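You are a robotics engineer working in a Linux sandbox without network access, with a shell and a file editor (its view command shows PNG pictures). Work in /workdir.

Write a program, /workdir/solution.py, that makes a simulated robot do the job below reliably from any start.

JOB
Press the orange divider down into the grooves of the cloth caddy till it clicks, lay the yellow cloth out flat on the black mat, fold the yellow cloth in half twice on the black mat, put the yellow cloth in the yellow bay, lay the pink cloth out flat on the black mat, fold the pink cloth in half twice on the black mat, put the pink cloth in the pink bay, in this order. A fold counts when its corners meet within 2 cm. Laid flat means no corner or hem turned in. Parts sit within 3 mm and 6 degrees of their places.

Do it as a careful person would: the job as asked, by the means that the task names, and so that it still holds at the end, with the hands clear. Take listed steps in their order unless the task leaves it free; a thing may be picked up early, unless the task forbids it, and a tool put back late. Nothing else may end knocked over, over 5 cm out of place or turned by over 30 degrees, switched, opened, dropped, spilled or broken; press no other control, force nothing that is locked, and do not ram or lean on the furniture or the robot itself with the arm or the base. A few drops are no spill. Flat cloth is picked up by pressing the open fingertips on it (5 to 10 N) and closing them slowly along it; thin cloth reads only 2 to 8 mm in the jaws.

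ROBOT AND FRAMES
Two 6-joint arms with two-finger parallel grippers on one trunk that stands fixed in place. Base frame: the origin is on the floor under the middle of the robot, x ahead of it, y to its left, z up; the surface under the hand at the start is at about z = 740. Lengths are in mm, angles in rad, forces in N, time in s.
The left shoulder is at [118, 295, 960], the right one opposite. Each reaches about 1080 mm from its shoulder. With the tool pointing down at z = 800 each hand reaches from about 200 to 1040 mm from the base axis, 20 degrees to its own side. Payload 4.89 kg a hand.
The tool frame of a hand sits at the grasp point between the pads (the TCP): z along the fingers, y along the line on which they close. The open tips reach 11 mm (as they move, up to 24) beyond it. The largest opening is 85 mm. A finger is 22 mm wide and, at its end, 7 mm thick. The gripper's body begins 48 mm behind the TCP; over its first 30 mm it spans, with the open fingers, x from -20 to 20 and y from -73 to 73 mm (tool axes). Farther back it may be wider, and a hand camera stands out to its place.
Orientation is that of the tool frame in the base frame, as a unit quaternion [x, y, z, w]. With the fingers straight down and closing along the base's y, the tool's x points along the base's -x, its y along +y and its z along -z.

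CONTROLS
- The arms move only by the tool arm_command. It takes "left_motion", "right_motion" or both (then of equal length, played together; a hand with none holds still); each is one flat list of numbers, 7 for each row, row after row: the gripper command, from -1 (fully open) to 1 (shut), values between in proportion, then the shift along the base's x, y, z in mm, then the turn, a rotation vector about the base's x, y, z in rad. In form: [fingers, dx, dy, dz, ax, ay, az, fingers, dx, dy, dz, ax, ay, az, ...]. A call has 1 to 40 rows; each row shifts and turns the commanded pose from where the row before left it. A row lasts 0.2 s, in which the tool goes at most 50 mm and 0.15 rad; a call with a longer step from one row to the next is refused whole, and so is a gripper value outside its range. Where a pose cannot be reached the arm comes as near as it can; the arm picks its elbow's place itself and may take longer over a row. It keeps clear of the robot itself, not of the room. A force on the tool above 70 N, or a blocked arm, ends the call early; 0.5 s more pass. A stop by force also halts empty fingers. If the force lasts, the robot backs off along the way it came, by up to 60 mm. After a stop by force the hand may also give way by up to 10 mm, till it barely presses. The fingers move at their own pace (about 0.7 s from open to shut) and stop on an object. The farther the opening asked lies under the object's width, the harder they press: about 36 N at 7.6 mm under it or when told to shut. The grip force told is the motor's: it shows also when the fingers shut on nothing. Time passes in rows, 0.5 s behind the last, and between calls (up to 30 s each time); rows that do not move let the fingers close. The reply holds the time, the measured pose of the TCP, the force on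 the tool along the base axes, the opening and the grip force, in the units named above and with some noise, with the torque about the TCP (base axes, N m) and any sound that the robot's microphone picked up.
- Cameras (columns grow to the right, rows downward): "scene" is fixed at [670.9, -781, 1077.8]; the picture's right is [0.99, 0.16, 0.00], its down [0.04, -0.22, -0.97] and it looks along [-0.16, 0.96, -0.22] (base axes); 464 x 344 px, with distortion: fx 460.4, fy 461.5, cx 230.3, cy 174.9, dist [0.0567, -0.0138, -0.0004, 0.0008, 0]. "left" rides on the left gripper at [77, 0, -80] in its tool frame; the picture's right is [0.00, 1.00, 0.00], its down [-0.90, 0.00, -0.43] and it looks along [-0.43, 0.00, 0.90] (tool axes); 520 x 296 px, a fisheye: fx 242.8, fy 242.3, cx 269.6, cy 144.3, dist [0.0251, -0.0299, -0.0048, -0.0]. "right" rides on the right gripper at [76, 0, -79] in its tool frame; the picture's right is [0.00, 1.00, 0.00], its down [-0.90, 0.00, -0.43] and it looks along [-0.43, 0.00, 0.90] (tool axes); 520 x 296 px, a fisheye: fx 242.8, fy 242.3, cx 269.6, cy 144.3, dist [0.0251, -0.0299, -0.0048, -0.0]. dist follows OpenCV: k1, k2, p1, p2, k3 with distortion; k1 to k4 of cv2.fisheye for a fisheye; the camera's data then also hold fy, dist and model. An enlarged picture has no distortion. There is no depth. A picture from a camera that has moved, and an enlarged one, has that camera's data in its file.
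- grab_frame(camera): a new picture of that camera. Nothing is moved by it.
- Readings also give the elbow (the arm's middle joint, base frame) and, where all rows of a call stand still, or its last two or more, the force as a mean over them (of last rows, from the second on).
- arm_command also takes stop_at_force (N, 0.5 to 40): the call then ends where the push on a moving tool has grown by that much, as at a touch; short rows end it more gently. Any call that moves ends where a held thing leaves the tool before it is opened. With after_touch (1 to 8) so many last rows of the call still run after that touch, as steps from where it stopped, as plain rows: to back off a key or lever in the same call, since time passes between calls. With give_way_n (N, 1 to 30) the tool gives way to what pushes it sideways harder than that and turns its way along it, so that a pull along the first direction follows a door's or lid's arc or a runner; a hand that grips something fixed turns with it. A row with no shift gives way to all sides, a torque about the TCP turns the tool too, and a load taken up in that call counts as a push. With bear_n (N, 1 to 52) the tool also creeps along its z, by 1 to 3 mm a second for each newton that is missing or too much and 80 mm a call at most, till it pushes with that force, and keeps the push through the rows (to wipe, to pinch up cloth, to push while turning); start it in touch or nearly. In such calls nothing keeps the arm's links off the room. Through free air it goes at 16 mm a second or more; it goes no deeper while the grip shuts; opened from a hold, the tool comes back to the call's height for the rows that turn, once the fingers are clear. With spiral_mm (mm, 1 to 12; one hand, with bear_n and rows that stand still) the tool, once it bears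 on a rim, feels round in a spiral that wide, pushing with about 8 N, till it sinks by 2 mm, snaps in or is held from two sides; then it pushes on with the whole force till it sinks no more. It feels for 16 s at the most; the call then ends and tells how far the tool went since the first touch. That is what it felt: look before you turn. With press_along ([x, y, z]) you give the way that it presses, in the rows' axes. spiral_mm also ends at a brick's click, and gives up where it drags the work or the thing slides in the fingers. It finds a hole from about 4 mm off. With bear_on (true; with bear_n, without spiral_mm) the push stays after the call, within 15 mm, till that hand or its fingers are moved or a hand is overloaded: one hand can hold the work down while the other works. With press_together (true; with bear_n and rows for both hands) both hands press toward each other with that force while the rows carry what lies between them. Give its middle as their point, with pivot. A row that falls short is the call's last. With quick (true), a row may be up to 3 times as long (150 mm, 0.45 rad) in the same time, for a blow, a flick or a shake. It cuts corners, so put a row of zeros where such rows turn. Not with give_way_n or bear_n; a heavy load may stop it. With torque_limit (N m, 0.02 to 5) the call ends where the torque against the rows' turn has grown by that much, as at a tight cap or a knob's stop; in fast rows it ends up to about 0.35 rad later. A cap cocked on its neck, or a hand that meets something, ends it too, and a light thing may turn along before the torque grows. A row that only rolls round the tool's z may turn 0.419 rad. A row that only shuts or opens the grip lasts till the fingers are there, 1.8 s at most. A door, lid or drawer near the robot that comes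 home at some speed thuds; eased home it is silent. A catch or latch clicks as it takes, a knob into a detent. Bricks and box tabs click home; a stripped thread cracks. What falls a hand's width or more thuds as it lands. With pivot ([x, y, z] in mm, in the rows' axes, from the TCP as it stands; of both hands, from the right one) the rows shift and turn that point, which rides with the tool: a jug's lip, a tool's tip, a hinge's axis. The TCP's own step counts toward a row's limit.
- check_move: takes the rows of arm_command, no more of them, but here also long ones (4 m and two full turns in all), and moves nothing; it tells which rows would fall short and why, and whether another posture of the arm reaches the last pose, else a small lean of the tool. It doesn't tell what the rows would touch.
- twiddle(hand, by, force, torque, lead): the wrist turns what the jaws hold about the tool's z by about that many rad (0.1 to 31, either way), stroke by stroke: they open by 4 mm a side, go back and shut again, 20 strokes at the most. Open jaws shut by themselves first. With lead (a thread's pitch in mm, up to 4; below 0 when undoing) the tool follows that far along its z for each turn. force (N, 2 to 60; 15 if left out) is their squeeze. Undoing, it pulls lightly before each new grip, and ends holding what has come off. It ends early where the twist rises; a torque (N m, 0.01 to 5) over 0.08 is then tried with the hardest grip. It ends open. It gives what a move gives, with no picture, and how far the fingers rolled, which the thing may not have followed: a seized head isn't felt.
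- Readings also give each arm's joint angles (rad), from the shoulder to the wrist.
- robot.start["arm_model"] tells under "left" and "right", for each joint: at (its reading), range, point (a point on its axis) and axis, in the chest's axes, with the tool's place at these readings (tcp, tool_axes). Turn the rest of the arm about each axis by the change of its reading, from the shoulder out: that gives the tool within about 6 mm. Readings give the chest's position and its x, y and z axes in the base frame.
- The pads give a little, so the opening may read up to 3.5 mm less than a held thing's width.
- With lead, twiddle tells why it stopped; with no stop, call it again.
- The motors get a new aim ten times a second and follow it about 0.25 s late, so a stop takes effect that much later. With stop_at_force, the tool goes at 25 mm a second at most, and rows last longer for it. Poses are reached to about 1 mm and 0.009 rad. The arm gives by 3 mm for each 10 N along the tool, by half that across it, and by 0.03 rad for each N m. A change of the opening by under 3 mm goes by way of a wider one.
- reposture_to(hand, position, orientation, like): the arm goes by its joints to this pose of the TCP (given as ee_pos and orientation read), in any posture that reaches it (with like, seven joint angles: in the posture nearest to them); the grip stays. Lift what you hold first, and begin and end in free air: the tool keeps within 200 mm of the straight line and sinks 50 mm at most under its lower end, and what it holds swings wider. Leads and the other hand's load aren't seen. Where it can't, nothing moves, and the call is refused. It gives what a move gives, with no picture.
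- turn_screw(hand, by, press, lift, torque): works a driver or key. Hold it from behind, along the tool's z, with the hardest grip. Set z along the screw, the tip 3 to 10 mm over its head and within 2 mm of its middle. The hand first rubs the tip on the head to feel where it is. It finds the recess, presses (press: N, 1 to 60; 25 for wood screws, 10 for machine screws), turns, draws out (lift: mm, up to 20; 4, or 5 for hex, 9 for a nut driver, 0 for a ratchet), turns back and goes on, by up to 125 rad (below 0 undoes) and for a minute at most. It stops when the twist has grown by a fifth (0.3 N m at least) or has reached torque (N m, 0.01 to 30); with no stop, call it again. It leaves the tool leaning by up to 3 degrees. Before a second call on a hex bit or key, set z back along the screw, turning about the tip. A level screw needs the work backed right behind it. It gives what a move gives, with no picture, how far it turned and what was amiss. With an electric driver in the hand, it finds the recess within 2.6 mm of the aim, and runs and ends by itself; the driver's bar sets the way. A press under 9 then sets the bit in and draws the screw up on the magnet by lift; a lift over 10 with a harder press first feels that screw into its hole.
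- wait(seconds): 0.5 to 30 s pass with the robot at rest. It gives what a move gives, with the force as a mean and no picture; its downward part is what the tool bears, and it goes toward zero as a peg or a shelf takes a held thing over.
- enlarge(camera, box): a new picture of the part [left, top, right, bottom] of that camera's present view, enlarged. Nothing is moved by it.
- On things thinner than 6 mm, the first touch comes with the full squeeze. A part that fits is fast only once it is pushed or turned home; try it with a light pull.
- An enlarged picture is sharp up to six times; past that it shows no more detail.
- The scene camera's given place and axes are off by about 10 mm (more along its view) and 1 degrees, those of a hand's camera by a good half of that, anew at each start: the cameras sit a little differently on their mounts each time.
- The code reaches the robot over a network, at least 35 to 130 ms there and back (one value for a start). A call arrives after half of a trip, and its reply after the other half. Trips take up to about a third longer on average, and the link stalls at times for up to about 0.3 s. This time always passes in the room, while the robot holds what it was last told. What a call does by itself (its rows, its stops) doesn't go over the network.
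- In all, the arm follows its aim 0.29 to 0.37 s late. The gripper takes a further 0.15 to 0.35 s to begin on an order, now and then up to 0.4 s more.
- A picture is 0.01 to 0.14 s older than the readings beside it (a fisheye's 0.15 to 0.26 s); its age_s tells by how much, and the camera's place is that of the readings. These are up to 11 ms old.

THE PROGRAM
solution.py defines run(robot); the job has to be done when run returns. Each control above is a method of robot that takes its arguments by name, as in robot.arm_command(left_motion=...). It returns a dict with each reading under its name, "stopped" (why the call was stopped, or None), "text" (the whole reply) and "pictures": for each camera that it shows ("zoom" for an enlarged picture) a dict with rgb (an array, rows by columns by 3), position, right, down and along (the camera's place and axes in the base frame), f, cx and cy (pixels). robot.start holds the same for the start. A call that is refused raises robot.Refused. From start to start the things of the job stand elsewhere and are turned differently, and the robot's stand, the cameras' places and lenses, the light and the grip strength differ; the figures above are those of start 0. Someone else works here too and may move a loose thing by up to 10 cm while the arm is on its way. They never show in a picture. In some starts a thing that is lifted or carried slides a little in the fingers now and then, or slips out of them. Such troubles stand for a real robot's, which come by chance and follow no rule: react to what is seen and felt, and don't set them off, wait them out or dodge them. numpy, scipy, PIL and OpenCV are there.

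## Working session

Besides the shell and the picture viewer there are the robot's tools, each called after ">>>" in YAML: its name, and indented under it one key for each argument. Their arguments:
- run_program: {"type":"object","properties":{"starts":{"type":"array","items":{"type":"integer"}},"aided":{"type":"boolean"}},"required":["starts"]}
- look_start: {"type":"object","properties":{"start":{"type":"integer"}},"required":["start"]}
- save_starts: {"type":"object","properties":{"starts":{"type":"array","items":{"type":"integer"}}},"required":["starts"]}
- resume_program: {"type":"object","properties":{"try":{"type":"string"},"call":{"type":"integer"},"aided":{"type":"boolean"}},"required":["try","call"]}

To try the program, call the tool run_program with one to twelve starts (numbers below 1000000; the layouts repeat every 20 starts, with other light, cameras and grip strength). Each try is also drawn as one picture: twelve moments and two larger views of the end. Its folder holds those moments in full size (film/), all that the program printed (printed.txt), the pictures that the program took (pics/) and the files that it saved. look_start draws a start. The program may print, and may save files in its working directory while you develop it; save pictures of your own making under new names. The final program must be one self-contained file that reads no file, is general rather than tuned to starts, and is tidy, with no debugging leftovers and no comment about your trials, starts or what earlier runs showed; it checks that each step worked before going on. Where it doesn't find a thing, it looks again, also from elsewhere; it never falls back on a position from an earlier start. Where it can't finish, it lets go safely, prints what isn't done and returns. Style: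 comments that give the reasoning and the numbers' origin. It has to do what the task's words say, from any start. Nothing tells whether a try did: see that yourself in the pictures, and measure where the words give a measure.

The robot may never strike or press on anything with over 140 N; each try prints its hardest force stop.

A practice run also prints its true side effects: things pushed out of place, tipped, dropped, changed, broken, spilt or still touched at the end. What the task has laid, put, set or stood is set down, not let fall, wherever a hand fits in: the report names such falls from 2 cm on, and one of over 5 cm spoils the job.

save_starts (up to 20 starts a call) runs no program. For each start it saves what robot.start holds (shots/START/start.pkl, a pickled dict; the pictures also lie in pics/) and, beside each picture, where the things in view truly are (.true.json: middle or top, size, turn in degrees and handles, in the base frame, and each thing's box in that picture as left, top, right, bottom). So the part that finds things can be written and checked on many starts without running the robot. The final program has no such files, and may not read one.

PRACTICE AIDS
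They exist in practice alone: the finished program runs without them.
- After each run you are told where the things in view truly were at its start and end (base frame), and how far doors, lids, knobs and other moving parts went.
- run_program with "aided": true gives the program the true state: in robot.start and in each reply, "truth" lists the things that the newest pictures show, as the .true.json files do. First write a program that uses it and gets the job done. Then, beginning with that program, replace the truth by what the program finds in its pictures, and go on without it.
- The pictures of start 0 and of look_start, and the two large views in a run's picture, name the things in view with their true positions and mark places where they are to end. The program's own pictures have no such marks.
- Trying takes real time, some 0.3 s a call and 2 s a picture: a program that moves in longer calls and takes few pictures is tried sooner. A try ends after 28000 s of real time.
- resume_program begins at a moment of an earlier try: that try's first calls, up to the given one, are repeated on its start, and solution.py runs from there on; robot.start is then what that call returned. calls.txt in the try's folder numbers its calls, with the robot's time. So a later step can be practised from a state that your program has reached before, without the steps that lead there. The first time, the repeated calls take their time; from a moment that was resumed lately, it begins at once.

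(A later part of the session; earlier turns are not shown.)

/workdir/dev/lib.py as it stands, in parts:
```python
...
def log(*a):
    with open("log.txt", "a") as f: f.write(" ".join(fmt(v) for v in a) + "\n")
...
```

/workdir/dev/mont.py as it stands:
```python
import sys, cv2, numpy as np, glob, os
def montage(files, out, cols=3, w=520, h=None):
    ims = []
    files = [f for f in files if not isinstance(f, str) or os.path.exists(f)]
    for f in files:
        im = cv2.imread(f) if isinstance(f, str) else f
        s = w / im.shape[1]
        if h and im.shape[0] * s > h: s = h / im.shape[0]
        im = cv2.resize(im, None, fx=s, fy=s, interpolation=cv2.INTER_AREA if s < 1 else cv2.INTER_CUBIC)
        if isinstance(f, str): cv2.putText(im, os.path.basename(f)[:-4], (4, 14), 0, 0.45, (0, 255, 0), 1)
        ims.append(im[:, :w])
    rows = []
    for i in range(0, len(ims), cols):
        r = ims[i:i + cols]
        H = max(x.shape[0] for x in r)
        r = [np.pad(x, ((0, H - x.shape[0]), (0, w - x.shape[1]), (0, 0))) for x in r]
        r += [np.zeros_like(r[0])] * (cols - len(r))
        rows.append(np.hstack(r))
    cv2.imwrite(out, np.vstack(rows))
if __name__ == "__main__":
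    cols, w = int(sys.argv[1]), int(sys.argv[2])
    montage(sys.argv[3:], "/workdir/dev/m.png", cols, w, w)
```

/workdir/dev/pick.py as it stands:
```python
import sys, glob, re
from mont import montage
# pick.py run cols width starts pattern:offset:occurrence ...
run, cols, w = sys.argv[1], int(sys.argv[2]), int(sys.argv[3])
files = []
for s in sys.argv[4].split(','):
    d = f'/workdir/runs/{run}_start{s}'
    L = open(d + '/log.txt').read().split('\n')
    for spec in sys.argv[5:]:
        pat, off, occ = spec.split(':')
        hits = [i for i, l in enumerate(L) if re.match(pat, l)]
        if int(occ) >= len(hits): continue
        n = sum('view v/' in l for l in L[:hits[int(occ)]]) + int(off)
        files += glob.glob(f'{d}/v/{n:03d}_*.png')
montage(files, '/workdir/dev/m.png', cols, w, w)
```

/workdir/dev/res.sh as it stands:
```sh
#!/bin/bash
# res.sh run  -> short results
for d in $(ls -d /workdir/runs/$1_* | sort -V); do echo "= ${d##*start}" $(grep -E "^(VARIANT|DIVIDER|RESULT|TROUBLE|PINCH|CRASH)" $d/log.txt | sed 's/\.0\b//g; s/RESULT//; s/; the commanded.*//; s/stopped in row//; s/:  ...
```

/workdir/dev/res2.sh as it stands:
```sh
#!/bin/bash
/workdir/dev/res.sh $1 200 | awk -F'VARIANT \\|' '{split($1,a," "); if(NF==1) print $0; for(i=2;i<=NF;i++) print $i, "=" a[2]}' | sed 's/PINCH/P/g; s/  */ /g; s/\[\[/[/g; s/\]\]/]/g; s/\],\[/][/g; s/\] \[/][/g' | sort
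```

>>> run_program:
  starts: [420,421,422,423,424,425]
  aided: true

```text
start 420: the program ran to its end; ended at 376 s after 263 calls; force stops 0; side effects: none; picture: runs/045_start420/film.png
truly, at the start (base frame, mm): handled divider middle [620.0, -181.0, 788.0], turned 3.0 degrees; yellow cloth middle [630.0, 671.0, 755.0], its own corners [[554.0, 775.0, 747.0], [554.0, 568.0, 744.0], [705.0, 582.0, 741.0], [712.0, 776.0, 741.0]], 36% lying open; black mat top [730.0, 330.0, 740.0], turned 90.0 degrees; yellow bay top [828.0, 0.0, 744.0], turned 90.0 degrees; pink cloth middle [831.0, 671.0, 754.0], its own corners [[723.0, 769.0, 743.0], [744.0, 578.0, 741.0], [887.0, 573.0, 741.0], [900.0, 764.0, 741.0]], 37% lying open; pink bay top [632.0, 0.0, 744.0], turned 90.0 degrees; cloth caddy middle [730.0, 0.0, 760.0], turned -90.0 degrees; divider stand middle [620.0, -181.0, 751.0], turned 3.0 degrees
truly, at the end (base frame, mm): handled divider middle [620.0, -181.0, 788.0], turned 3.0 degrees; yellow cloth middle [821.0, 391.0, 742.0], its own corners [[647.0, 403.0, 745.0], [652.0, 401.0, 741.0], [933.0, 508.0, 741.0], [930.0, 511.0, 743.0]], 53% lying open; black mat top [730.0, 330.0, 740.0], turned 90.0 degrees; yellow bay top [828.0, 0.0, 744.0], turned 90.0 degrees; pink cloth middle [831.0, 670.0, 754.0], its own corners [[723.0, 769.0, 743.0], [746.0, 573.0, 741.0], [887.0, 573.0, 741.0], [900.0, 764.0, 741.0]], 38% lying open; pink bay top [632.0, 0.0, 744.0], turned 90.0 degrees; silicone spacer middle [380.0, -305.0, 749.0], turned -90.0 degrees; silicone spacer middle [392.0, -355.0, 749.0], turned -90.0 degrees; divider stand middle [620.0, -181.0, 751.0], turned 3.0 degrees; carriage plate middle [540.0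, -370.0, 762.0], turned -90.0 degrees; silicone spacer middle [380.0, -405.0, 749.0], turned -90.0 degrees; silicone spacer middle [392.0, -455.0, 749.0], turned -90.0 degrees; belt clamp middle [380.0, -530.0, 749.0], turned -96.0 degrees; cloth caddy middle [730.0, 0.0, 760.0], turned -90.0 degrees

start 421: the program ran to its end; ended at 287 s after 198 calls; force stops 0; side effects: none; picture: runs/045_start421/film.png
truly, at the start (base frame, mm): handled divider middle [673.0, -189.0, 788.0], turned 20.0 degrees; yellow cloth middle [630.0, 671.0, 755.0], its own corners [[554.0, 775.0, 747.0], [553.0, 568.0, 744.0], [705.0, 582.0, 741.0], [712.0, 776.0, 741.0]], 36% lying open; black mat top [730.0, 330.0, 740.0], turned 90.0 degrees; yellow bay top [828.0, 0.0, 744.0], turned 90.0 degrees; pink cloth middle [831.0, 671.0, 754.0], its own corners [[723.0, 769.0, 743.0], [744.0, 579.0, 741.0], [886.0, 574.0, 741.0], [900.0, 764.0, 741.0]], 37% lying open; pink bay top [632.0, 0.0, 744.0], turned 90.0 degrees; cloth caddy middle [730.0, 0.0, 760.0], turned -90.0 degrees
truly, at the end (base frame, mm): handled divider middle [673.0, -189.0, 788.0], turned 20.0 degrees; yellow cloth middle [865.0, 438.0, 744.0], its own corners [[931.0, 520.0, 741.0], [935.0, 513.0, 743.0], [937.0, 506.0, 744.0], [933.0, 511.0, 746.0]], 27% lying open; black mat top [730.0, 330.0, 740.0], turned 90.0 degrees; yellow bay top [828.0, 0.0, 744.0], turned 90.0 degrees; pink cloth middle [831.0, 671.0, 754.0], its own corners [[723.0, 769.0, 743.0], [747.0, 572.0, 741.0], [886.0, 574.0, 741.0], [900.0, 764.0, 741.0]], 38% lying open; pink bay top [632.0, 0.0, 744.0], turned 90.0 degrees; silicone spacer middle [380.0, -305.0, 749.0], turned -90.0 degrees; silicone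 spacer middle [392.0, -355.0, 749.0], turned -90.0 degrees; carriage plate middle [540.0, -370.0, 762.0], turned -90.0 degrees; silicone spacer middle [380.0, -405.0, 749.0], turned -90.0 degrees; divider stand middle [673.0, -189.0, 751.0], turned 20.0 degrees; silicone spacer middle [392.0, -455.0, 749.0], turned -90.0 degrees; belt clamp middle [380.0, -530.0, 749.0], turned -96.0 degrees; cloth caddy middle [730.0, 0.0, 760.0], turned -90.0 degrees

start 422: the program ran to its end; ended at 251 s after 185 calls; force stops 0; side effects: none; picture: runs/045_start422/film.png
truly, at the start (base frame, mm): handled divider middle [620.0, -191.0, 788.0], turned 12.0 degrees; yellow cloth middle [630.0, 671.0, 755.0], its own corners [[554.0, 775.0, 747.0], [554.0, 568.0, 744.0], [705.0, 582.0, 741.0], [712.0, 776.0, 741.0]], 36% lying open; black mat top [730.0, 330.0, 740.0], turned 90.0 degrees; yellow bay top [828.0, 0.0, 744.0], turned 90.0 degrees; pink cloth middle [831.0, 671.0, 754.0], its own corners [[723.0, 769.0, 743.0], [744.0, 578.0, 741.0], [887.0, 573.0, 741.0], [900.0, 764.0, 741.0]], 37% lying open; pink bay top [632.0, 0.0, 744.0], turned 90.0 degrees; cloth caddy middle [730.0, 0.0, 760.0], turned -90.0 degrees; divider stand middle [620.0, -191.0, 751.0], turned 12.0 degrees
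truly, at the end (base frame, mm): handled divider middle [620.0, -191.0, 788.0], turned 12.0 degrees; yellow cloth middle [628.0, 665.0, 754.0], its own corners [[549.0, 775.0, 746.0], [554.0, 567.0, 744.0], [687.0, 554.0, 741.0], [729.0, 751.0, 741.0]], 37% lying open; black mat top [730.0, 330.0, 740.0], turned 90.0 degrees; yellow bay top [828.0, 0.0, 744.0], turned 90.0 degrees; pink cloth middle [819.0, 396.0, 742.0], its own corners [[647.0, 412.0, 743.0], [651.0, 406.0, 741.0], [934.0, 511.0, 741.0], [931.0, 514.0, 743.0]], 53% lying open; pink bay top [632.0, 0.0, 744.0], turned 90.0 degrees; silicone spacer middle [380.0, -305.0, 749.0], turned -90.0 degrees; silicone spacer middle [392.0, -355.0, 749.0], turned -90.0 degrees; divider stand middle [620.0, -191.0, 751.0], turned 12.0 degrees; carriage plate middle [540.0, -370.0, 762.0], turned -90.0 degrees; silicone spacer middle [380.0, -405.0, 749.0], turned -90.0 degrees; silicone spacer middle [392.0, -455.0, 749.0], turned -90.0 degrees; belt clamp middle [380.0, -530.0, 749.0], turned -96.0 degrees; cloth caddy middle [730.0, 0.0, 760.0], turned -90.0 degrees

start 423: the program ran to its end; ended at 322 s after 221 calls; force stops 0; side effects: none; picture: runs/045_start423/film.png
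truly, at the start (base frame, mm): handled divider middle [780.0, -194.0, 788.0], turned 11.0 degrees; yellow cloth middle [630.0, 671.0, 755.0], its own corners [[554.0, 775.0, 747.0], [554.0, 568.0, 744.0], [705.0, 582.0, 741.0], [712.0, 776.0, 741.0]], 36% lying open; black mat top [730.0, 330.0, 740.0], turned 90.0 degrees; yellow bay top [828.0, 0.0, 744.0], turned 90.0 degrees; pink cloth middle [831.0, 671.0, 754.0], its own corners [[723.0, 769.0, 743.0], [744.0, 578.0, 741.0], [887.0, 573.0, 741.0], [900.0, 764.0, 741.0]], 37% lying open; pink bay top [632.0, 0.0, 744.0], turned 90.0 degrees; cloth caddy middle [730.0, 0.0, 760.0], turned -90.0 degrees; divider stand middle [780.0, -194.0, 751.0], turned 11.0 degrees
truly, at the end (base frame, mm): handled divider middle [780.0, -194.0, 788.0], turned 11.0 degrees; yellow cloth middle [628.0, 665.0, 754.0], its own corners [[548.0, 775.0, 746.0], [554.0, 567.0, 744.0], [685.0, 553.0, 741.0], [731.0, 747.0, 741.0]], 37% lying open; black mat top [730.0, 330.0, 740.0], turned 90.0 degrees; yellow bay top [828.0, 0.0, 744.0], turned 90.0 degrees; pink cloth middle [866.0, 439.0, 744.0], its own corners [[929.0, 523.0, 741.0], [935.0, 515.0, 742.0], [937.0, 509.0, 743.0], [933.0, 513.0, 747.0]], 28% lying open; pink bay top [632.0, 0.0, 744.0], turned 90.0 degrees; silicone spacer middle [380.0, -305.0, 749.0], turned -90.0 degrees; silicone spacer middle [392.0, -355.0, 749.0], turned -90.0 degrees; carriage plate middle [540.0, -370.0, 762.0], turned -90.0 degrees; silicone spacer middle [380.0, -405.0, 749.0], turned -90.0 degrees; silicone spacer middle [392.0, -455.0, 749.0], turned -90.0 degrees; belt clamp middle [380.0, -530.0, 749.0], turned -96.0 degrees; divider stand middle [780.0, -194.0, 751.0],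 turned 11.0 degrees; cloth caddy middle [730.0, 0.0, 760.0], turned -90.0 degrees

start 424: the program ran to its end; ended at 251 s after 179 calls; force stops 0; side effects: none; picture: runs/045_start424/film.png
truly, at the start (base frame, mm): handled divider middle [726.0, -195.0, 788.0], turned -13.0 degrees; yellow cloth middle [630.0, 671.0, 755.0], its own corners [[554.0, 775.0, 747.0], [554.0, 568.0, 744.0], [705.0, 582.0, 741.0], [712.0, 776.0, 741.0]], 36% lying open; black mat top [730.0, 330.0, 740.0], turned 90.0 degrees; yellow bay top [828.0, 0.0, 744.0], turned 90.0 degrees; pink cloth middle [831.0, 671.0, 754.0], its own corners [[723.0, 769.0, 743.0], [744.0, 578.0, 741.0], [887.0, 573.0, 741.0], [900.0, 764.0, 741.0]], 37% lying open; pink bay top [632.0, 0.0, 744.0], turned 90.0 degrees; cloth caddy middle [730.0, 0.0, 760.0], turned -90.0 degrees; divider stand middle [726.0, -195.0, 751.0], turned -13.0 degrees; silicone spacer middle [380.0, -305.0, 749.0], turned -90.0 degrees
truly, at the end (base frame, mm): handled divider middle [726.0, -195.0, 788.0], turned -13.0 degrees; yellow cloth middle [819.0, 395.0, 742.0], its own corners [[646.0, 412.0, 747.0], [652.0, 407.0, 741.0], [936.0, 510.0, 741.0], [931.0, 512.0, 743.0]], 53% lying open; black mat top [730.0, 330.0, 740.0], turned 90.0 degrees; yellow bay top [828.0, 0.0, 744.0], turned 90.0 degrees; pink cloth middle [831.0, 670.0, 754.0], its own corners [[723.0, 769.0, 743.0], [747.0, 573.0, 741.0], [887.0, 573.0, 741.0], [900.0, 764.0, 741.0]], 38% lying open; pink bay top [632.0, 0.0, 744.0], turned 90.0 degrees; silicone spacer middle [380.0, -305.0, 749.0], turned -90.0 degrees; silicone spacer middle [392.0, -355.0, 749.0], turned -90.0 degrees; carriage plate middle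 [540.0, -370.0, 762.0], turned -90.0 degrees; silicone spacer middle [380.0, -405.0, 749.0], turned -90.0 degrees; silicone spacer middle [392.0, -455.0, 749.0], turned -90.0 degrees; divider stand middle [726.0, -195.0, 751.0], turned -13.0 degrees; belt clamp middle [380.0, -530.0, 749.0], turned -96.0 degrees; cloth caddy middle [730.0, 0.0, 760.0], turned -90.0 degrees

start 425: the program ran to its end; ended at 308 s after 211 calls; force stops 0; side effects: none; picture: runs/045_start425/film.png
truly, at the start (base frame, mm): handled divider middle [632.0, -184.0, 788.0], turned 22.0 degrees; yellow cloth middle [630.0, 671.0, 755.0], its own corners [[554.0, 775.0, 747.0], [554.0, 568.0, 744.0], [705.0, 582.0, 741.0], [712.0, 776.0, 741.0]], 36% lying open; black mat top [730.0, 330.0, 740.0], turned 90.0 degrees; yellow bay top [828.0, 0.0, 744.0], turned 90.0 degrees; pink cloth middle [831.0, 671.0, 754.0], its own corners [[723.0, 769.0, 743.0], [744.0, 578.0, 741.0], [887.0, 573.0, 741.0], [900.0, 764.0, 741.0]], 37% lying open; pink bay top [632.0, 0.0, 744.0], turned 90.0 degrees
truly, at the end (base frame, mm): handled divider middle [632.0, -184.0, 788.0], turned 22.0 degrees; yellow cloth middle [865.0, 443.0, 746.0], its own corners [[932.0, 524.0, 741.0], [939.0, 514.0, 741.0], [941.0, 508.0, 742.0], [933.0, 512.0, 747.0]], 28% lying open; black mat top [730.0, 330.0, 740.0], turned 90.0 degrees; yellow bay top [828.0, 0.0, 744.0], turned 90.0 degrees; pink cloth middle [831.0, 670.0, 754.0], its own corners [[723.0, 769.0, 743.0], [747.0, 572.0, 741.0], [887.0, 573.0, 741.0], [900.0, 764.0, 741.0]], 38% lying open; pink bay top [632.0, 0.0, 744.0], turned 90.0 degrees; silicone spacer middle [380.0, -305.0, 749.0], turned -90.0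 degrees; silicone spacer middle [392.0, -355.0, 749.0], turned -90.0 degrees; carriage plate middle [540.0, -370.0, 762.0], turned -90.0 degrees; divider stand middle [632.0, -184.0, 751.0], turned 22.0 degrees; silicone spacer middle [380.0, -405.0, 749.0], turned -90.0 degrees; silicone spacer middle [392.0, -455.0, 749.0], turned -90.0 degrees; belt clamp middle [380.0, -530.0, 749.0], turned -96.0 degrees; cloth caddy middle [730.0, 0.0, 760.0], turned -90.0 degrees
```

```bash
cd /workdir/dev && ./res2.sh 045 | sed 's/ y flat.* mess/ mess/' | cut -c1-620; python3 pick.py 045 6 250 420,421,422,423,424,425 "RESULT seen:0:0" "RESULT far:0:0"
```

```text
 V0 mess F 1.20 2.20 [-4,-3,35,36] F 2.50 1.70 [1,1,36,36] F 6 1.60 [4,4,37,37] F 15 1.60 [12,13,38,38] seen far 50 =422
 V0 mess F 6 2.20 [-1,-1,38,38] F 15 1.70 [2,3,37,36] F 2.50 2.10 [3,3,34,35] F 1.20 2.60 [7,9,37,37] seen far 49 =424
 V0 mess F 1.20 2.21 [-1,-1,35,35] F 2.50 2.11 [2,3,38,38] F 6 1.61 [4,5,37,37] F 15 1.81 [10,9,34,34] seen far 49 =420
 V1 mess F 6 3.80 [35,35,35,35] F 15 3.70 [33,33,33,34] F 2.50 4.40 [35,35,35,35] F 1.20 5.20 [34,34,34,34] seen far 25 =425
 V1 mess F 1.20 5.00 [34,34,34,34] F 2.50 4.10 [33,33,33,33] F 6 3.50 [33,33,33,33] F 15 3.50 [32,33,32,32] seen far 25 =423
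 V1 mess F 1.20 4.80 [33,33,33,33] F 2.50 4.30 [33,33,33,33] F 6 3.80 [34,35,34,34] F 15 3.30 [32,31,32,32] seen far 25 =421
```

View /workdir/dev/m.png

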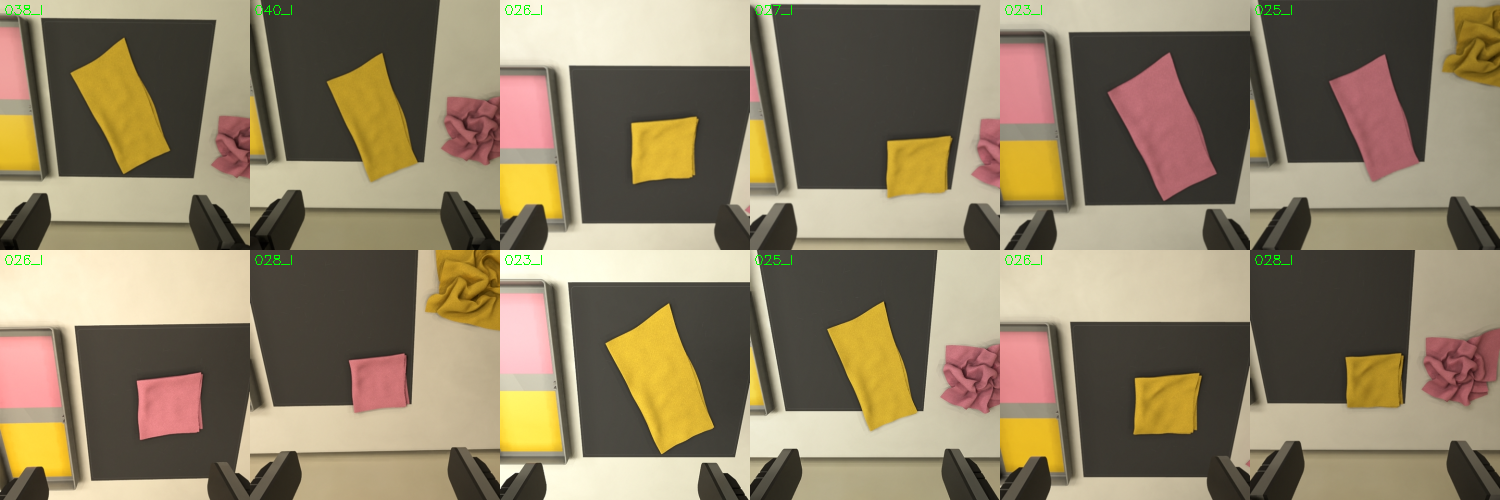

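```bash
cd /workdir/dev && cat > t31.py <<'EOF'
import glob, re, sys, ast
import numpy as np
for col in ('yellow', 'pink'):
  for d in sorted(glob.glob(f'/workdir/runs/{sys.argv[1]}_*')):
    L = open(d + '/log.txt').read().split('\n'); out = []; T = None
    for l in L:
        m = re.match(r'\s+TRUE (\w+) cloth (\[\[.*?\]\])', l)
        if m: name, T = m[1], np.array(ast.literal_eval(m[2]), float)
        m = re.match(r'PINCH ([\d.]+)$', l)
        if m: w = m[1]
        m = re.match(r'RESULT ([dp])S(\d+)', l)
        if m and name == col:
            way = np.array([-1 if col == 'yellow' else 1, -1, 0]) / 2 ** .5; left = np.array([-way[1], way[0], 0])
            P = T - np.array([829 if col == 'yellow' else 633, 0, 748]) - 86 * way
            out.append(m[1] + m[2] + ' ' + ' '.join('%d,%d,%d' % (p @ way, p @ left, p[2]) for p in P))
    print(col[0], d[-3:], w, ' | '.join(out))
EOF
python3 t31.py 043
```

```text
y 380 6.6 d22 6,0,11 1,1,17 -3,0,18 -6,0,30 | p14 11,4,-3 8,-7,-2 6,-9,-1 9,-2,5
y 381 4.4 d14 5,3,14 0,2,19 -1,1,21 -1,2,27 | p10 15,-2,-3 11,-2,-1 10,-7,0 11,2,4
y 382 6.5 d22 13,0,18 5,0,22 -3,0,32 -6,2,27 | p17 22,-12,-3 17,-12,2 12,-12,8 12,0,6
y 383 5.9 d11 4,1,19 0,1,13 -2,0,19 -1,0,24 | p11 14,2,-3 12,-5,-1 10,-7,1 10,-1,5
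y 384 4.8 d23 10,2,13 3,0,14 -2,0,14 -4,0,30 | p12 16,3,-3 11,0,1 7,-2,2 10,2,6
y 385 5.1 d15 8,2,20 -1,1,24 -5,1,26 -3,1,28 | p15 17,-1,-1 12,4,3 9,0,6 8,3,11
y 386 6.7 d19 9,2,15 0,2,21 -2,1,21 -3,1,29 | p14 18,-4,-3 11,-5,2 7,-7,5 9,-4,7
y 387 6.5 d20 7,0,7 -5,0,14 -6,0,17 -4,0,24 | p16 10,0,-3 9,-12,-2 4,-14,0 5,-9,3
y 388 5.5 d21 9,0,9 4,0,21 -2,1,27 -1,0,27 | p15 17,-5,-3 12,-13,1 8,-13,7 8,-9,9
y 389 6.6 d27 6,3,23 6,0,26 -1,0,26 -16,1,38 | p20 20,-8,1 17,-14,-3 15,-15,9 13,2,8
y 390 6.5 d24 0,1,28 7,-1,21 1,-1,28 -9,1,38 | p14 20,-1,2 18,-8,-1 13,-12,3 9,-4,9
y 391 6.3 d28 5,3,17 5,1,18 2,2,31 -15,2,36 | p12 17,-6,0 17,-14,-2 18,-15,4 10,-7,6
p 380 6.6 d12 -1,2,18 0,2,20 -1,1,21 -5,1,30 | p8 13,4,3 15,2,3 10,0,4 8,5,7
p 381 4.4 d9 -1,-1,27 0,-2,27 0,-2,30 -5,-2,34 | p14 19,3,3 20,-5,-2 15,-9,2 8,-2,7
p 382 6.5 d15 7,1,15 3,0,20 1,0,23 3,1,30 | p10 15,-8,-3 10,-7,-1 8,-7,1 11,0,2
p 383 5.9 d5 0,2,19 1,1,19 0,0,20 0,0,24 | p8 15,-1,3 12,-3,3 9,-6,3 10,1,6
p 384 4.8 d8 0,2,20 0,0,17 -3,0,21 -1,0,25 | p6 13,-2,0 14,-4,0 9,-4,2 10,0,3
p 385 5.1 d11 3,1,18 4,0,20 -1,-1,22 0,0,29 | p12 15,4,2 16,3,4 9,-6,1 7,2,8
p 386 6.7 d17 11,0,13 5,0,22 2,-2,21 0,-2,27 | p11 22,-8,-3 17,-8,1 12,-9,2 15,-3,4
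p 387 6.5 d11 6,0,16 1,-1,15 -1,-2,20 0,-1,25 | p9 15,-11,-3 9,-12,0 7,-11,2 11,-5,3
p 388 5.5 d10 1,2,16 3,1,18 -1,1,21 -1,0,26 | p6 15,1,2 13,0,3 10,0,5 10,3,6
p 389 6.6 d9 2,0,19 3,0,18 -1,0,24 -1,0,26 | p7 13,0,-1 12,-2,-1 10,-3,1 9,2,4
p 390 6.5 d17 9,2,12 3,1,20 -1,0,18 -1,0,26 | p13 17,-4,-3 12,-6,1 6,-12,1 9,-3,6
p 391 6.3 d12 7,-2,16 1,-2,19 0,-3,22 0,-2,27 | p11 19,-6,-3 14,-7,-1 12,-8,4 12,-2,6
```

```bash
cd /workdir/dev; cat mk.sh; wc -l src/*.py; cat src/a_motion.py src/b_camera.py
```

```text
#!/bin/bash
# usage: mk.sh experiment.py  -> builds a development solution.py and lib.py
cd /workdir/dev
cat src/*.py dbg.py > lib.py
cat lib.py "$@" tail.py > ../solution.py
python3 -m py_compile ../solution.py && date
  249 src/a_motion.py
  147 src/b_camera.py
  188 src/c_survey.py
  104 src/d_bench.py
  214 src/e_divider.py
   96 src/f_outline.py
   68 src/g_pinch.py
  155 src/h_spread.py
  156 src/i_fold.py
  112 src/j_bay.py
 1489 total
import contextlib
import itertools
import math
from collections import namedtuple

import cv2
import numpy as np
from scipy import ndimage
from scipy.optimize import least_squares
from scipy.spatial.transform import Rotation

# ----------------------------------------------------------------------------------------------
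# Geometry
# ----------------------------------------------------------------------------------------------

HANDS = ("left", "right")
UP = np.array([0.0, 0.0, 1.0])
WIDE_OPEN = 85.0
Pose = namedtuple("Pose", "p R")      # the TCP, and the tool's axes as the columns of a matrix


class Trouble(Exception):
    """A step went wrong; the caller looks again and repeats it, or gives up."""


def keep_trying(step, tries, tidy_up=lambda: None):
    for tries_left in reversed(range(tries)):
        try:
            return step()
        except Trouble as trouble:
            log("TROUBLE", trouble)
            tidy_up()
            if not tries_left:
                raise


def unit(v):
    return np.asarray(v, float) / (np.linalg.norm(v) + 1e-12)


def toward(angle):
    return np.array([math.cos(angle), math.sin(angle)])


def heading(v):
    return math.atan2(v[1], v[0])


def across(v):
    """The level vector v turned a quarter turn to the left."""
    return np.array([-v[1], v[0]], float)


def wrap(angle, period=2 * math.pi):
    return (angle + period / 2) % period - period / 2


def at_height(xy, z):
    xy = np.asarray(xy, float)[..., :2]
    return np.concatenate([xy, np.full(xy.shape[:-1] + (1,), float(z))], axis=-1)


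def turn(vector):
    return Rotation.from_rotvec(vector).as_matrix()


def leaning(lean):
    """The turn that swings downward fingers toward the level vector lean, by its length in rad."""
    return turn([lean[1], -lean[0], 0.0])


def tool_axes(yaw, lean=(0.0, 0.0)):
    """Fingers down with the camera looking toward yaw and the jaws closing across it, then leant."""
    return leaning(lean) @ turn(yaw * UP) @ np.diag([-1.0, 1.0, -1.0])


def raised(pose, by):
    return Pose(pose.p + by * UP, pose.R)


def tip_reach(opening):
    """How far the fingertips stand beyond the TCP.

    They swing on 57 mm links, from 11 mm when wide open to 24 mm when nearly shut."""
    sine = opening / 114.0 - 0.087
    return 11.0 + 53.7 * (math.sqrt(1 - sine * sine) - 0.7525)


def tip_pose(point, R, opening=0.0):
    """The pose that puts the middle of the fingertips over a point, their lowest edge at its height."""
    # A tip is 22 mm wide and 7 mm thick, so one of its edges hangs lower when the tool leans.
    droop = 11.0 * abs(R[2, 0]) + (opening / 2 + 7.0) * abs(R[2, 1])
    return Pose(np.asarray(point, float) + droop * UP - tip_reach(opening) * R[:, 2], R)


# ----------------------------------------------------------------------------------------------
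# Arms
# ----------------------------------------------------------------------------------------------

class Arms:
    """Moves one or both hands through poses, and keeps the latest readings."""

    ROW_TIME, ROW_TURN, MOST_ROWS = 0.2, 0.14, 40       # just inside arm_command's limits

    def __init__(self, robot):
        self.robot = robot
        self.reading = robot.start
        self.model = robot.start["arm_model"]
        self.chest = np.array(robot.start["chest position"], float)
        self.aim = {hand: self.pose(hand) for hand in HANDS}
        self.opening = {hand: WIDE_OPEN for hand in HANDS}
        self.felt = {hand: np.zeros(3) for hand in HANDS}       # the force during the last move
        self.heard = []
        self.at_rest = True

    def pose(self, hand):
        return Pose(np.array(self.reading[hand + "_ee_pos"], float),
                    Rotation.from_quat(self.reading[hand + "_orientation"]).as_matrix())

    def tip(self, hand):
        p, R = self.pose(hand)
        return p + tip_reach(self.width(hand)) * R[:, 2]

    def yaw(self, hand):
        return heading(-self.pose(hand).R[:, 0])

    def width(self, hand):
        return float(self.reading[hand + "_width"])

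    def holds(self, hand):
        return self.opening[hand] == 0.0 and self.width(hand) > 0.8     # shut on nothing, the jaws read under 0.5 mm

    def force(self, hand):
        return np.array(self.reading.get(hand + "_mean force", self.reading[hand + "_ft_force"]), float)

    def shoulder(self, hand):
        return self.chest + np.array(self.model[hand]["point"][0], float)

    def bearing(self, hand, point):
        """The heading from the arm's first axis to a point; the wrist rolls 2.7 rad either way of it."""
        return heading(np.asarray(point)[:2] - self.shoulder(hand)[:2])

    def slack(self, hand, pose):
        """How far the arm is from being stretched straight at a pose, in mm.

        Lengths from arm_model: upper arm 425, forearm 392, sideways offset 134, wrist link 100,
        and 242 from the wrist to the TCP."""
        fingers = pose.R[:, 2]
        wrist = pose.p - 242.0 * fingers - self.shoulder(hand)
        offset = math.asin(min(1.0, 134.0 / np.linalg.norm(wrist[:2])))
        ahead = toward(heading(wrist) + (offset if hand == "left" else -offset))
        link = unit(np.cross(fingers, at_height(across(ahead), 0)))
        return 817.0 - np.linalg.norm(wrist - 100.0 * link)

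    def play(self, rows, **options):
        """Sends rows, given as {hand: [(opening, shift, turn), ...]}; returns why it stopped, or None."""
        count = len(next(iter(rows.values())))
        for first in range(0, count, self.MOST_ROWS):
            motions = {}
            for hand, its_rows in rows.items():
                flat = []
                for opening, shift, spin in its_rows[first:first + self.MOST_ROWS]:
                    flat += [1 - 2 * opening / WIDE_OPEN, *shift, *spin]
                    self.aim[hand] = Pose(self.aim[hand].p + shift, turn(spin) @ self.aim[hand].R)
                    self.opening[hand] = opening
                motions[hand + "_motion"] = [float(value) for value in flat]
            self.at_rest = False
            try:
                self._keep(self.robot.arm_command(**motions, **options))
                stopped = self.reading["stopped"]
                self.felt = {hand: self.force(hand) for hand in HANDS}
            except self.robot.Refused as refusal:
                raise Trouble(f"a move was refused ({refusal})") from None
            finally:
                self._recover_aims(rows, 0.0 if options else 2.0)
            if stopped:
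                return stopped
        return None

    def settle(self):
        """Waits out the arm's lag and a picture's age, so that the next picture matches the readings."""
        if not self.at_rest:
            self._keep(self.robot.wait(seconds=0.6))
            self.at_rest = True

    def _keep(self, reading):
        self.reading = reading
        if reading.get("heard"):
            self.heard.append(str(reading["heard"]))

    def _recover_aims(self, hands, tolerance):
        # Rows are steps from the commanded pose. Where the robot has changed that by itself, it is
        # found again from the pose at rest and the arm's give: 0.3 mm/N along the tool, half across.
        def astray(hand):
            return np.linalg.norm(self.pose(hand).p - self.aim[hand].p) > tolerance or twisted(hand)

        def twisted(hand):
            return Rotation.from_matrix(self.pose(hand).R @ self.aim[hand].R.T).magnitude() > 0.02

        if any(astray(hand) for hand in hands):
            self.settle()
        for hand in filter(astray, hands):
            (p, R), force = self.pose(hand), self.force(hand)
            if np.linalg.norm(force) > 3.0:                 # below that it is sensor noise
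                p = p - R @ (np.array([0.15, 0.15, 0.3]) * (R.T @ force))
            self.aim[hand] = Pose(p, R if twisted(hand) else self.aim[hand].R)

    def rows_through(self, paths, speed, opening=None):
        """Rows that take the hands through their lists of poses in step with each other."""
        rows = {hand: [] for hand in paths}
        here = {hand: self.aim[hand] for hand in paths}
        for goals in zip(*paths.values()):
            legs = {hand: (goal.p - here[hand].p, Rotation.from_matrix(goal.R @ here[hand].R.T).as_rotvec())
                    for hand, goal in zip(paths, goals)}
            count = max(max(1, math.ceil(np.linalg.norm(shift) / (speed * self.ROW_TIME)),
                            math.ceil(np.linalg.norm(spin) / self.ROW_TURN)) for shift, spin in legs.values())
            for hand, (shift, spin) in legs.items():
                jaws = self.opening[hand] if opening is None else opening
                rows[hand] += [(jaws, shift / count, spin / count)] * count
            here = dict(zip(paths, goals))
        return rows

    def follow(self, paths, speed=220.0, opening=None):
        """Moves through {hand: [pose, ...]} at speed mm/s and makes sure that the hands got there."""
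        for _ in range(2):
            stopped = self.play(self.rows_through(paths, speed, opening))
            if stopped:
                raise Trouble(stopped)
            paths = {hand: path[-1:] for hand, path in paths.items()}
            short = [hand for hand, path in paths.items() if np.linalg.norm(self.pose(hand).p - path[0].p) > 8.0]
            if not short:
                return
            if np.linalg.norm(self.felt[short[0]]) > 8.0:
                break
        raise Trouble(f"the {short[0]} hand fell short of its goal")

    def go(self, goals, speed=220.0, opening=None):
        self.follow({hand: [goal] for hand, goal in goals.items()}, speed, opening)

    def go_exactly(self, goals, speed=220.0, opening=None):
        """Also takes out the millimetre or two by which the arm misses a pose."""
        self.go(goals, speed, opening)
        self._recover_aims(goals, 0.0)
        self.go(goals)

    def stand(self, hands, openings, **options):
        """Rows that move the fingers alone, through a list of openings."""
        zero = np.zeros(3)
        return self.play({hand: [(opening, zero, zero) for opening in openings] for hand in hands}, **options)


# ----------------------------------------------------------------------------------------------
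# Cameras
# ----------------------------------------------------------------------------------------------

def told_axes(picture):
    return np.column_stack([picture[name] for name in ("right", "down", "along")])


class View:
    """A picture from a hand camera, with the geometry to go between its pixels and the base frame."""

    def __init__(self, picture, mount, tool, opening):
        self.picture, self.tool, self.opening = picture, tool, opening
        self.rgb = picture["rgb"]
        self.focal = np.array([picture["f"], picture.get("fy", picture["f"])], float)
        self.centre = np.array([picture["cx"], picture["cy"]], float)
        self.remount(mount)

    def remount(self, mount):
        """mount holds the way from the TCP to the camera (mm) and its twist (rad), in its told axes."""
        self.mount, told = mount, told_axes(self.picture)
        self.place = self.tool.p + told @ mount[:3]
        self.axes = told @ turn(mount[3:])

    def pixels(self, points):
        local = (np.asarray(points, float) - self.place) @ self.axes
        side, depth = local[..., :2], local[..., 2:]
        if self.picture.get("model") != "fisheye":
            return self.centre + self.focal * side / np.maximum(depth, 1e-3)
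        radius = np.linalg.norm(side, axis=-1, keepdims=True) + 1e-9
        angle = np.minimum(np.arctan2(radius, depth), 1.3)      # the lens law turns back beyond its rim
        law = 1 + sum(k * angle ** (2 * n + 2) for n, k in enumerate(self.picture["dist"]))
        return self.centre + self.focal * side * angle * law / radius

    def rays(self, pixels):
        """Lines of sight of an enlarged picture, which has no distortion."""
        return at_height((np.asarray(pixels, float) - self.centre) / self.focal, 1.0) @ self.axes.T

    def on_plane(self, pixels, z):
        rays = self.rays(pixels)
        return (self.place + rays * (z - self.place[2]) / rays[..., 2:])[..., :2]

    def unblocked(self):
        """The pixels that show the room rather than this hand's own gripper or the lens's rim."""
        free = np.ones(self.rgb.shape[:2], np.uint8)
        half, tip = self.opening / 2, tip_reach(self.opening)
        # Boxes in the tool frame, a few mm larger than the fingers, their links and the body.
        boxes = [((-42, 42), (-45, 45), (-75, -42))]
        for side in (-1, 1):
            boxes.append(((-16, 16), (side * (half - 5), side * (half + 20)), (-30, tip + 5)))
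            boxes.append(((-25, 25), (side * (half - 15), side * 80), (-75, tip - 32)))
        for box in boxes:
            corners = np.array(list(itertools.product(*(np.linspace(*span, 3) for span in box))))
            outline = np.clip(self.pixels(self.tool.p + corners @ self.tool.R.T), -9999, 9999)
            cv2.fillConvexPoly(free, cv2.convexHull(outline.astype(np.int32)), 0)
        if self.picture.get("model") == "fisheye":
            rows, columns = np.indices(free.shape)
            free[np.hypot(columns - self.centre[0], rows - self.centre[1]) > self.focal[0]] = 0
        return free > 0


class Plan:
    """A view redrawn as a map of a level plane: columns run along x and rows along y."""

    def __init__(self, view, z, middle, half, cell=1.0):
        self.view, self.z, self.cell = view, z, cell
        self.origin = np.asarray(middle, float)[:2] - half
        count = int(2 * half / cell) + 1
        cells = np.stack(np.meshgrid(np.arange(count), np.arange(count)), axis=-1)
        source = view.pixels(at_height(self.points(cells), z)).astype(np.float32)
        self.rgb = cv2.remap(view.rgb, source, None, cv2.INTER_LINEAR)
        self.seen = cv2.remap(view.unblocked().astype(np.uint8) * 255, source, None, cv2.INTER_LINEAR) == 255

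    def points(self, cells):
        return self.origin + self.cell * np.asarray(cells, float)

    def cells(self, points):
        return (np.asarray(points, float)[..., :2] - self.origin) / self.cell

    def sample(self, image, points):
        return sample(image, self.cells(points))


def sample(image, pixels):
    """An image's values between its pixels; zero outside it."""
    pixels = np.asarray(pixels, float)
    flat = pixels.reshape(-1, 2)
    values = ndimage.map_coordinates(np.asarray(image, np.float32), [flat[:, 1], flat[:, 0]], order=1)
    return values.reshape(pixels.shape[:-1])


class Eyes:
    """Takes pictures with the hand cameras."""

    # The open fingers hide the picture's lower part; the middle of the rest lies 13 degrees
    # from the fingers' direction, so an upright hand looks down at that slant.
    SLANT = math.radians(13)

    def __init__(self, robot, arms):
        self.robot, self.arms = robot, arms
        self.mount, self.first = {}, {}
        for hand in HANDS:
            picture = robot.grab_frame(camera=hand)["pictures"][hand]
            way = told_axes(picture).T @ (picture["position"] - arms.pose(hand).p)
            self.mount[hand] = np.concatenate([way, np.zeros(3)])
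            self.first[hand] = self._view(hand, picture)

    def _view(self, hand, picture):
        return View(picture, self.mount[hand], self.arms.pose(hand), self.arms.width(hand))

    def wide(self, hand):
        self.arms.settle()
        return self._view(hand, self.robot.grab_frame(camera=hand)["pictures"][hand])

    def expected(self, hand, tool):
        """The geometry of the whole fisheye view as it would be from a tool pose."""
        first = self.first[hand]
        swing = tool.R @ first.tool.R.T
        picture = dict(first.picture, **{name: swing @ first.picture[name] for name in ("right", "down", "along")})
        return View(picture, self.mount[hand], tool, self.arms.width(hand))

    def close_up(self, hand, points):
        """An enlarged picture that takes in the given points."""
        self.arms.settle()
        whole = self.expected(hand, self.arms.pose(hand))
        pixels = whole.pixels(points)
        size = np.array(whole.rgb.shape[1::-1])
        # The enlarged picture is square and takes its scale from the box's width.
        side = np.minimum(max(np.ptp(pixels, axis=0).max(), 80), size)
        low = np.clip((pixels.min(axis=0) + pixels.max(axis=0) - side) / 2, 0, size - side)
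        reply = self.robot.enlarge(camera=hand, box=[int(value) for value in (*low, *(low + side))])
        return self._view(hand, reply["pictures"]["zoom"])

    def pose_to_see(self, hand, point, yaw, distance, slant=SLANT):
        """The tool pose whose camera sees a point from that far, looking toward yaw and down at a slant."""
        R = tool_axes(yaw, (slant - self.SLANT) * toward(yaw))
        sight = at_height(math.sin(slant) * toward(yaw), -math.cos(slant))
        first = self.first[hand]
        return Pose(point - distance * sight - R @ first.tool.R.T @ (first.place - first.tool.p), R)


def square(middle, half, yaw=0.0):
    """The corners of a level square or rectangle, anticlockwise."""
    corners = np.array([[-1, -1], [1, -1], [1, 1], [-1, 1]]) * half
    return np.asarray(middle, float)[:2] + corners @ np.array([toward(yaw), across(toward(yaw))])
```

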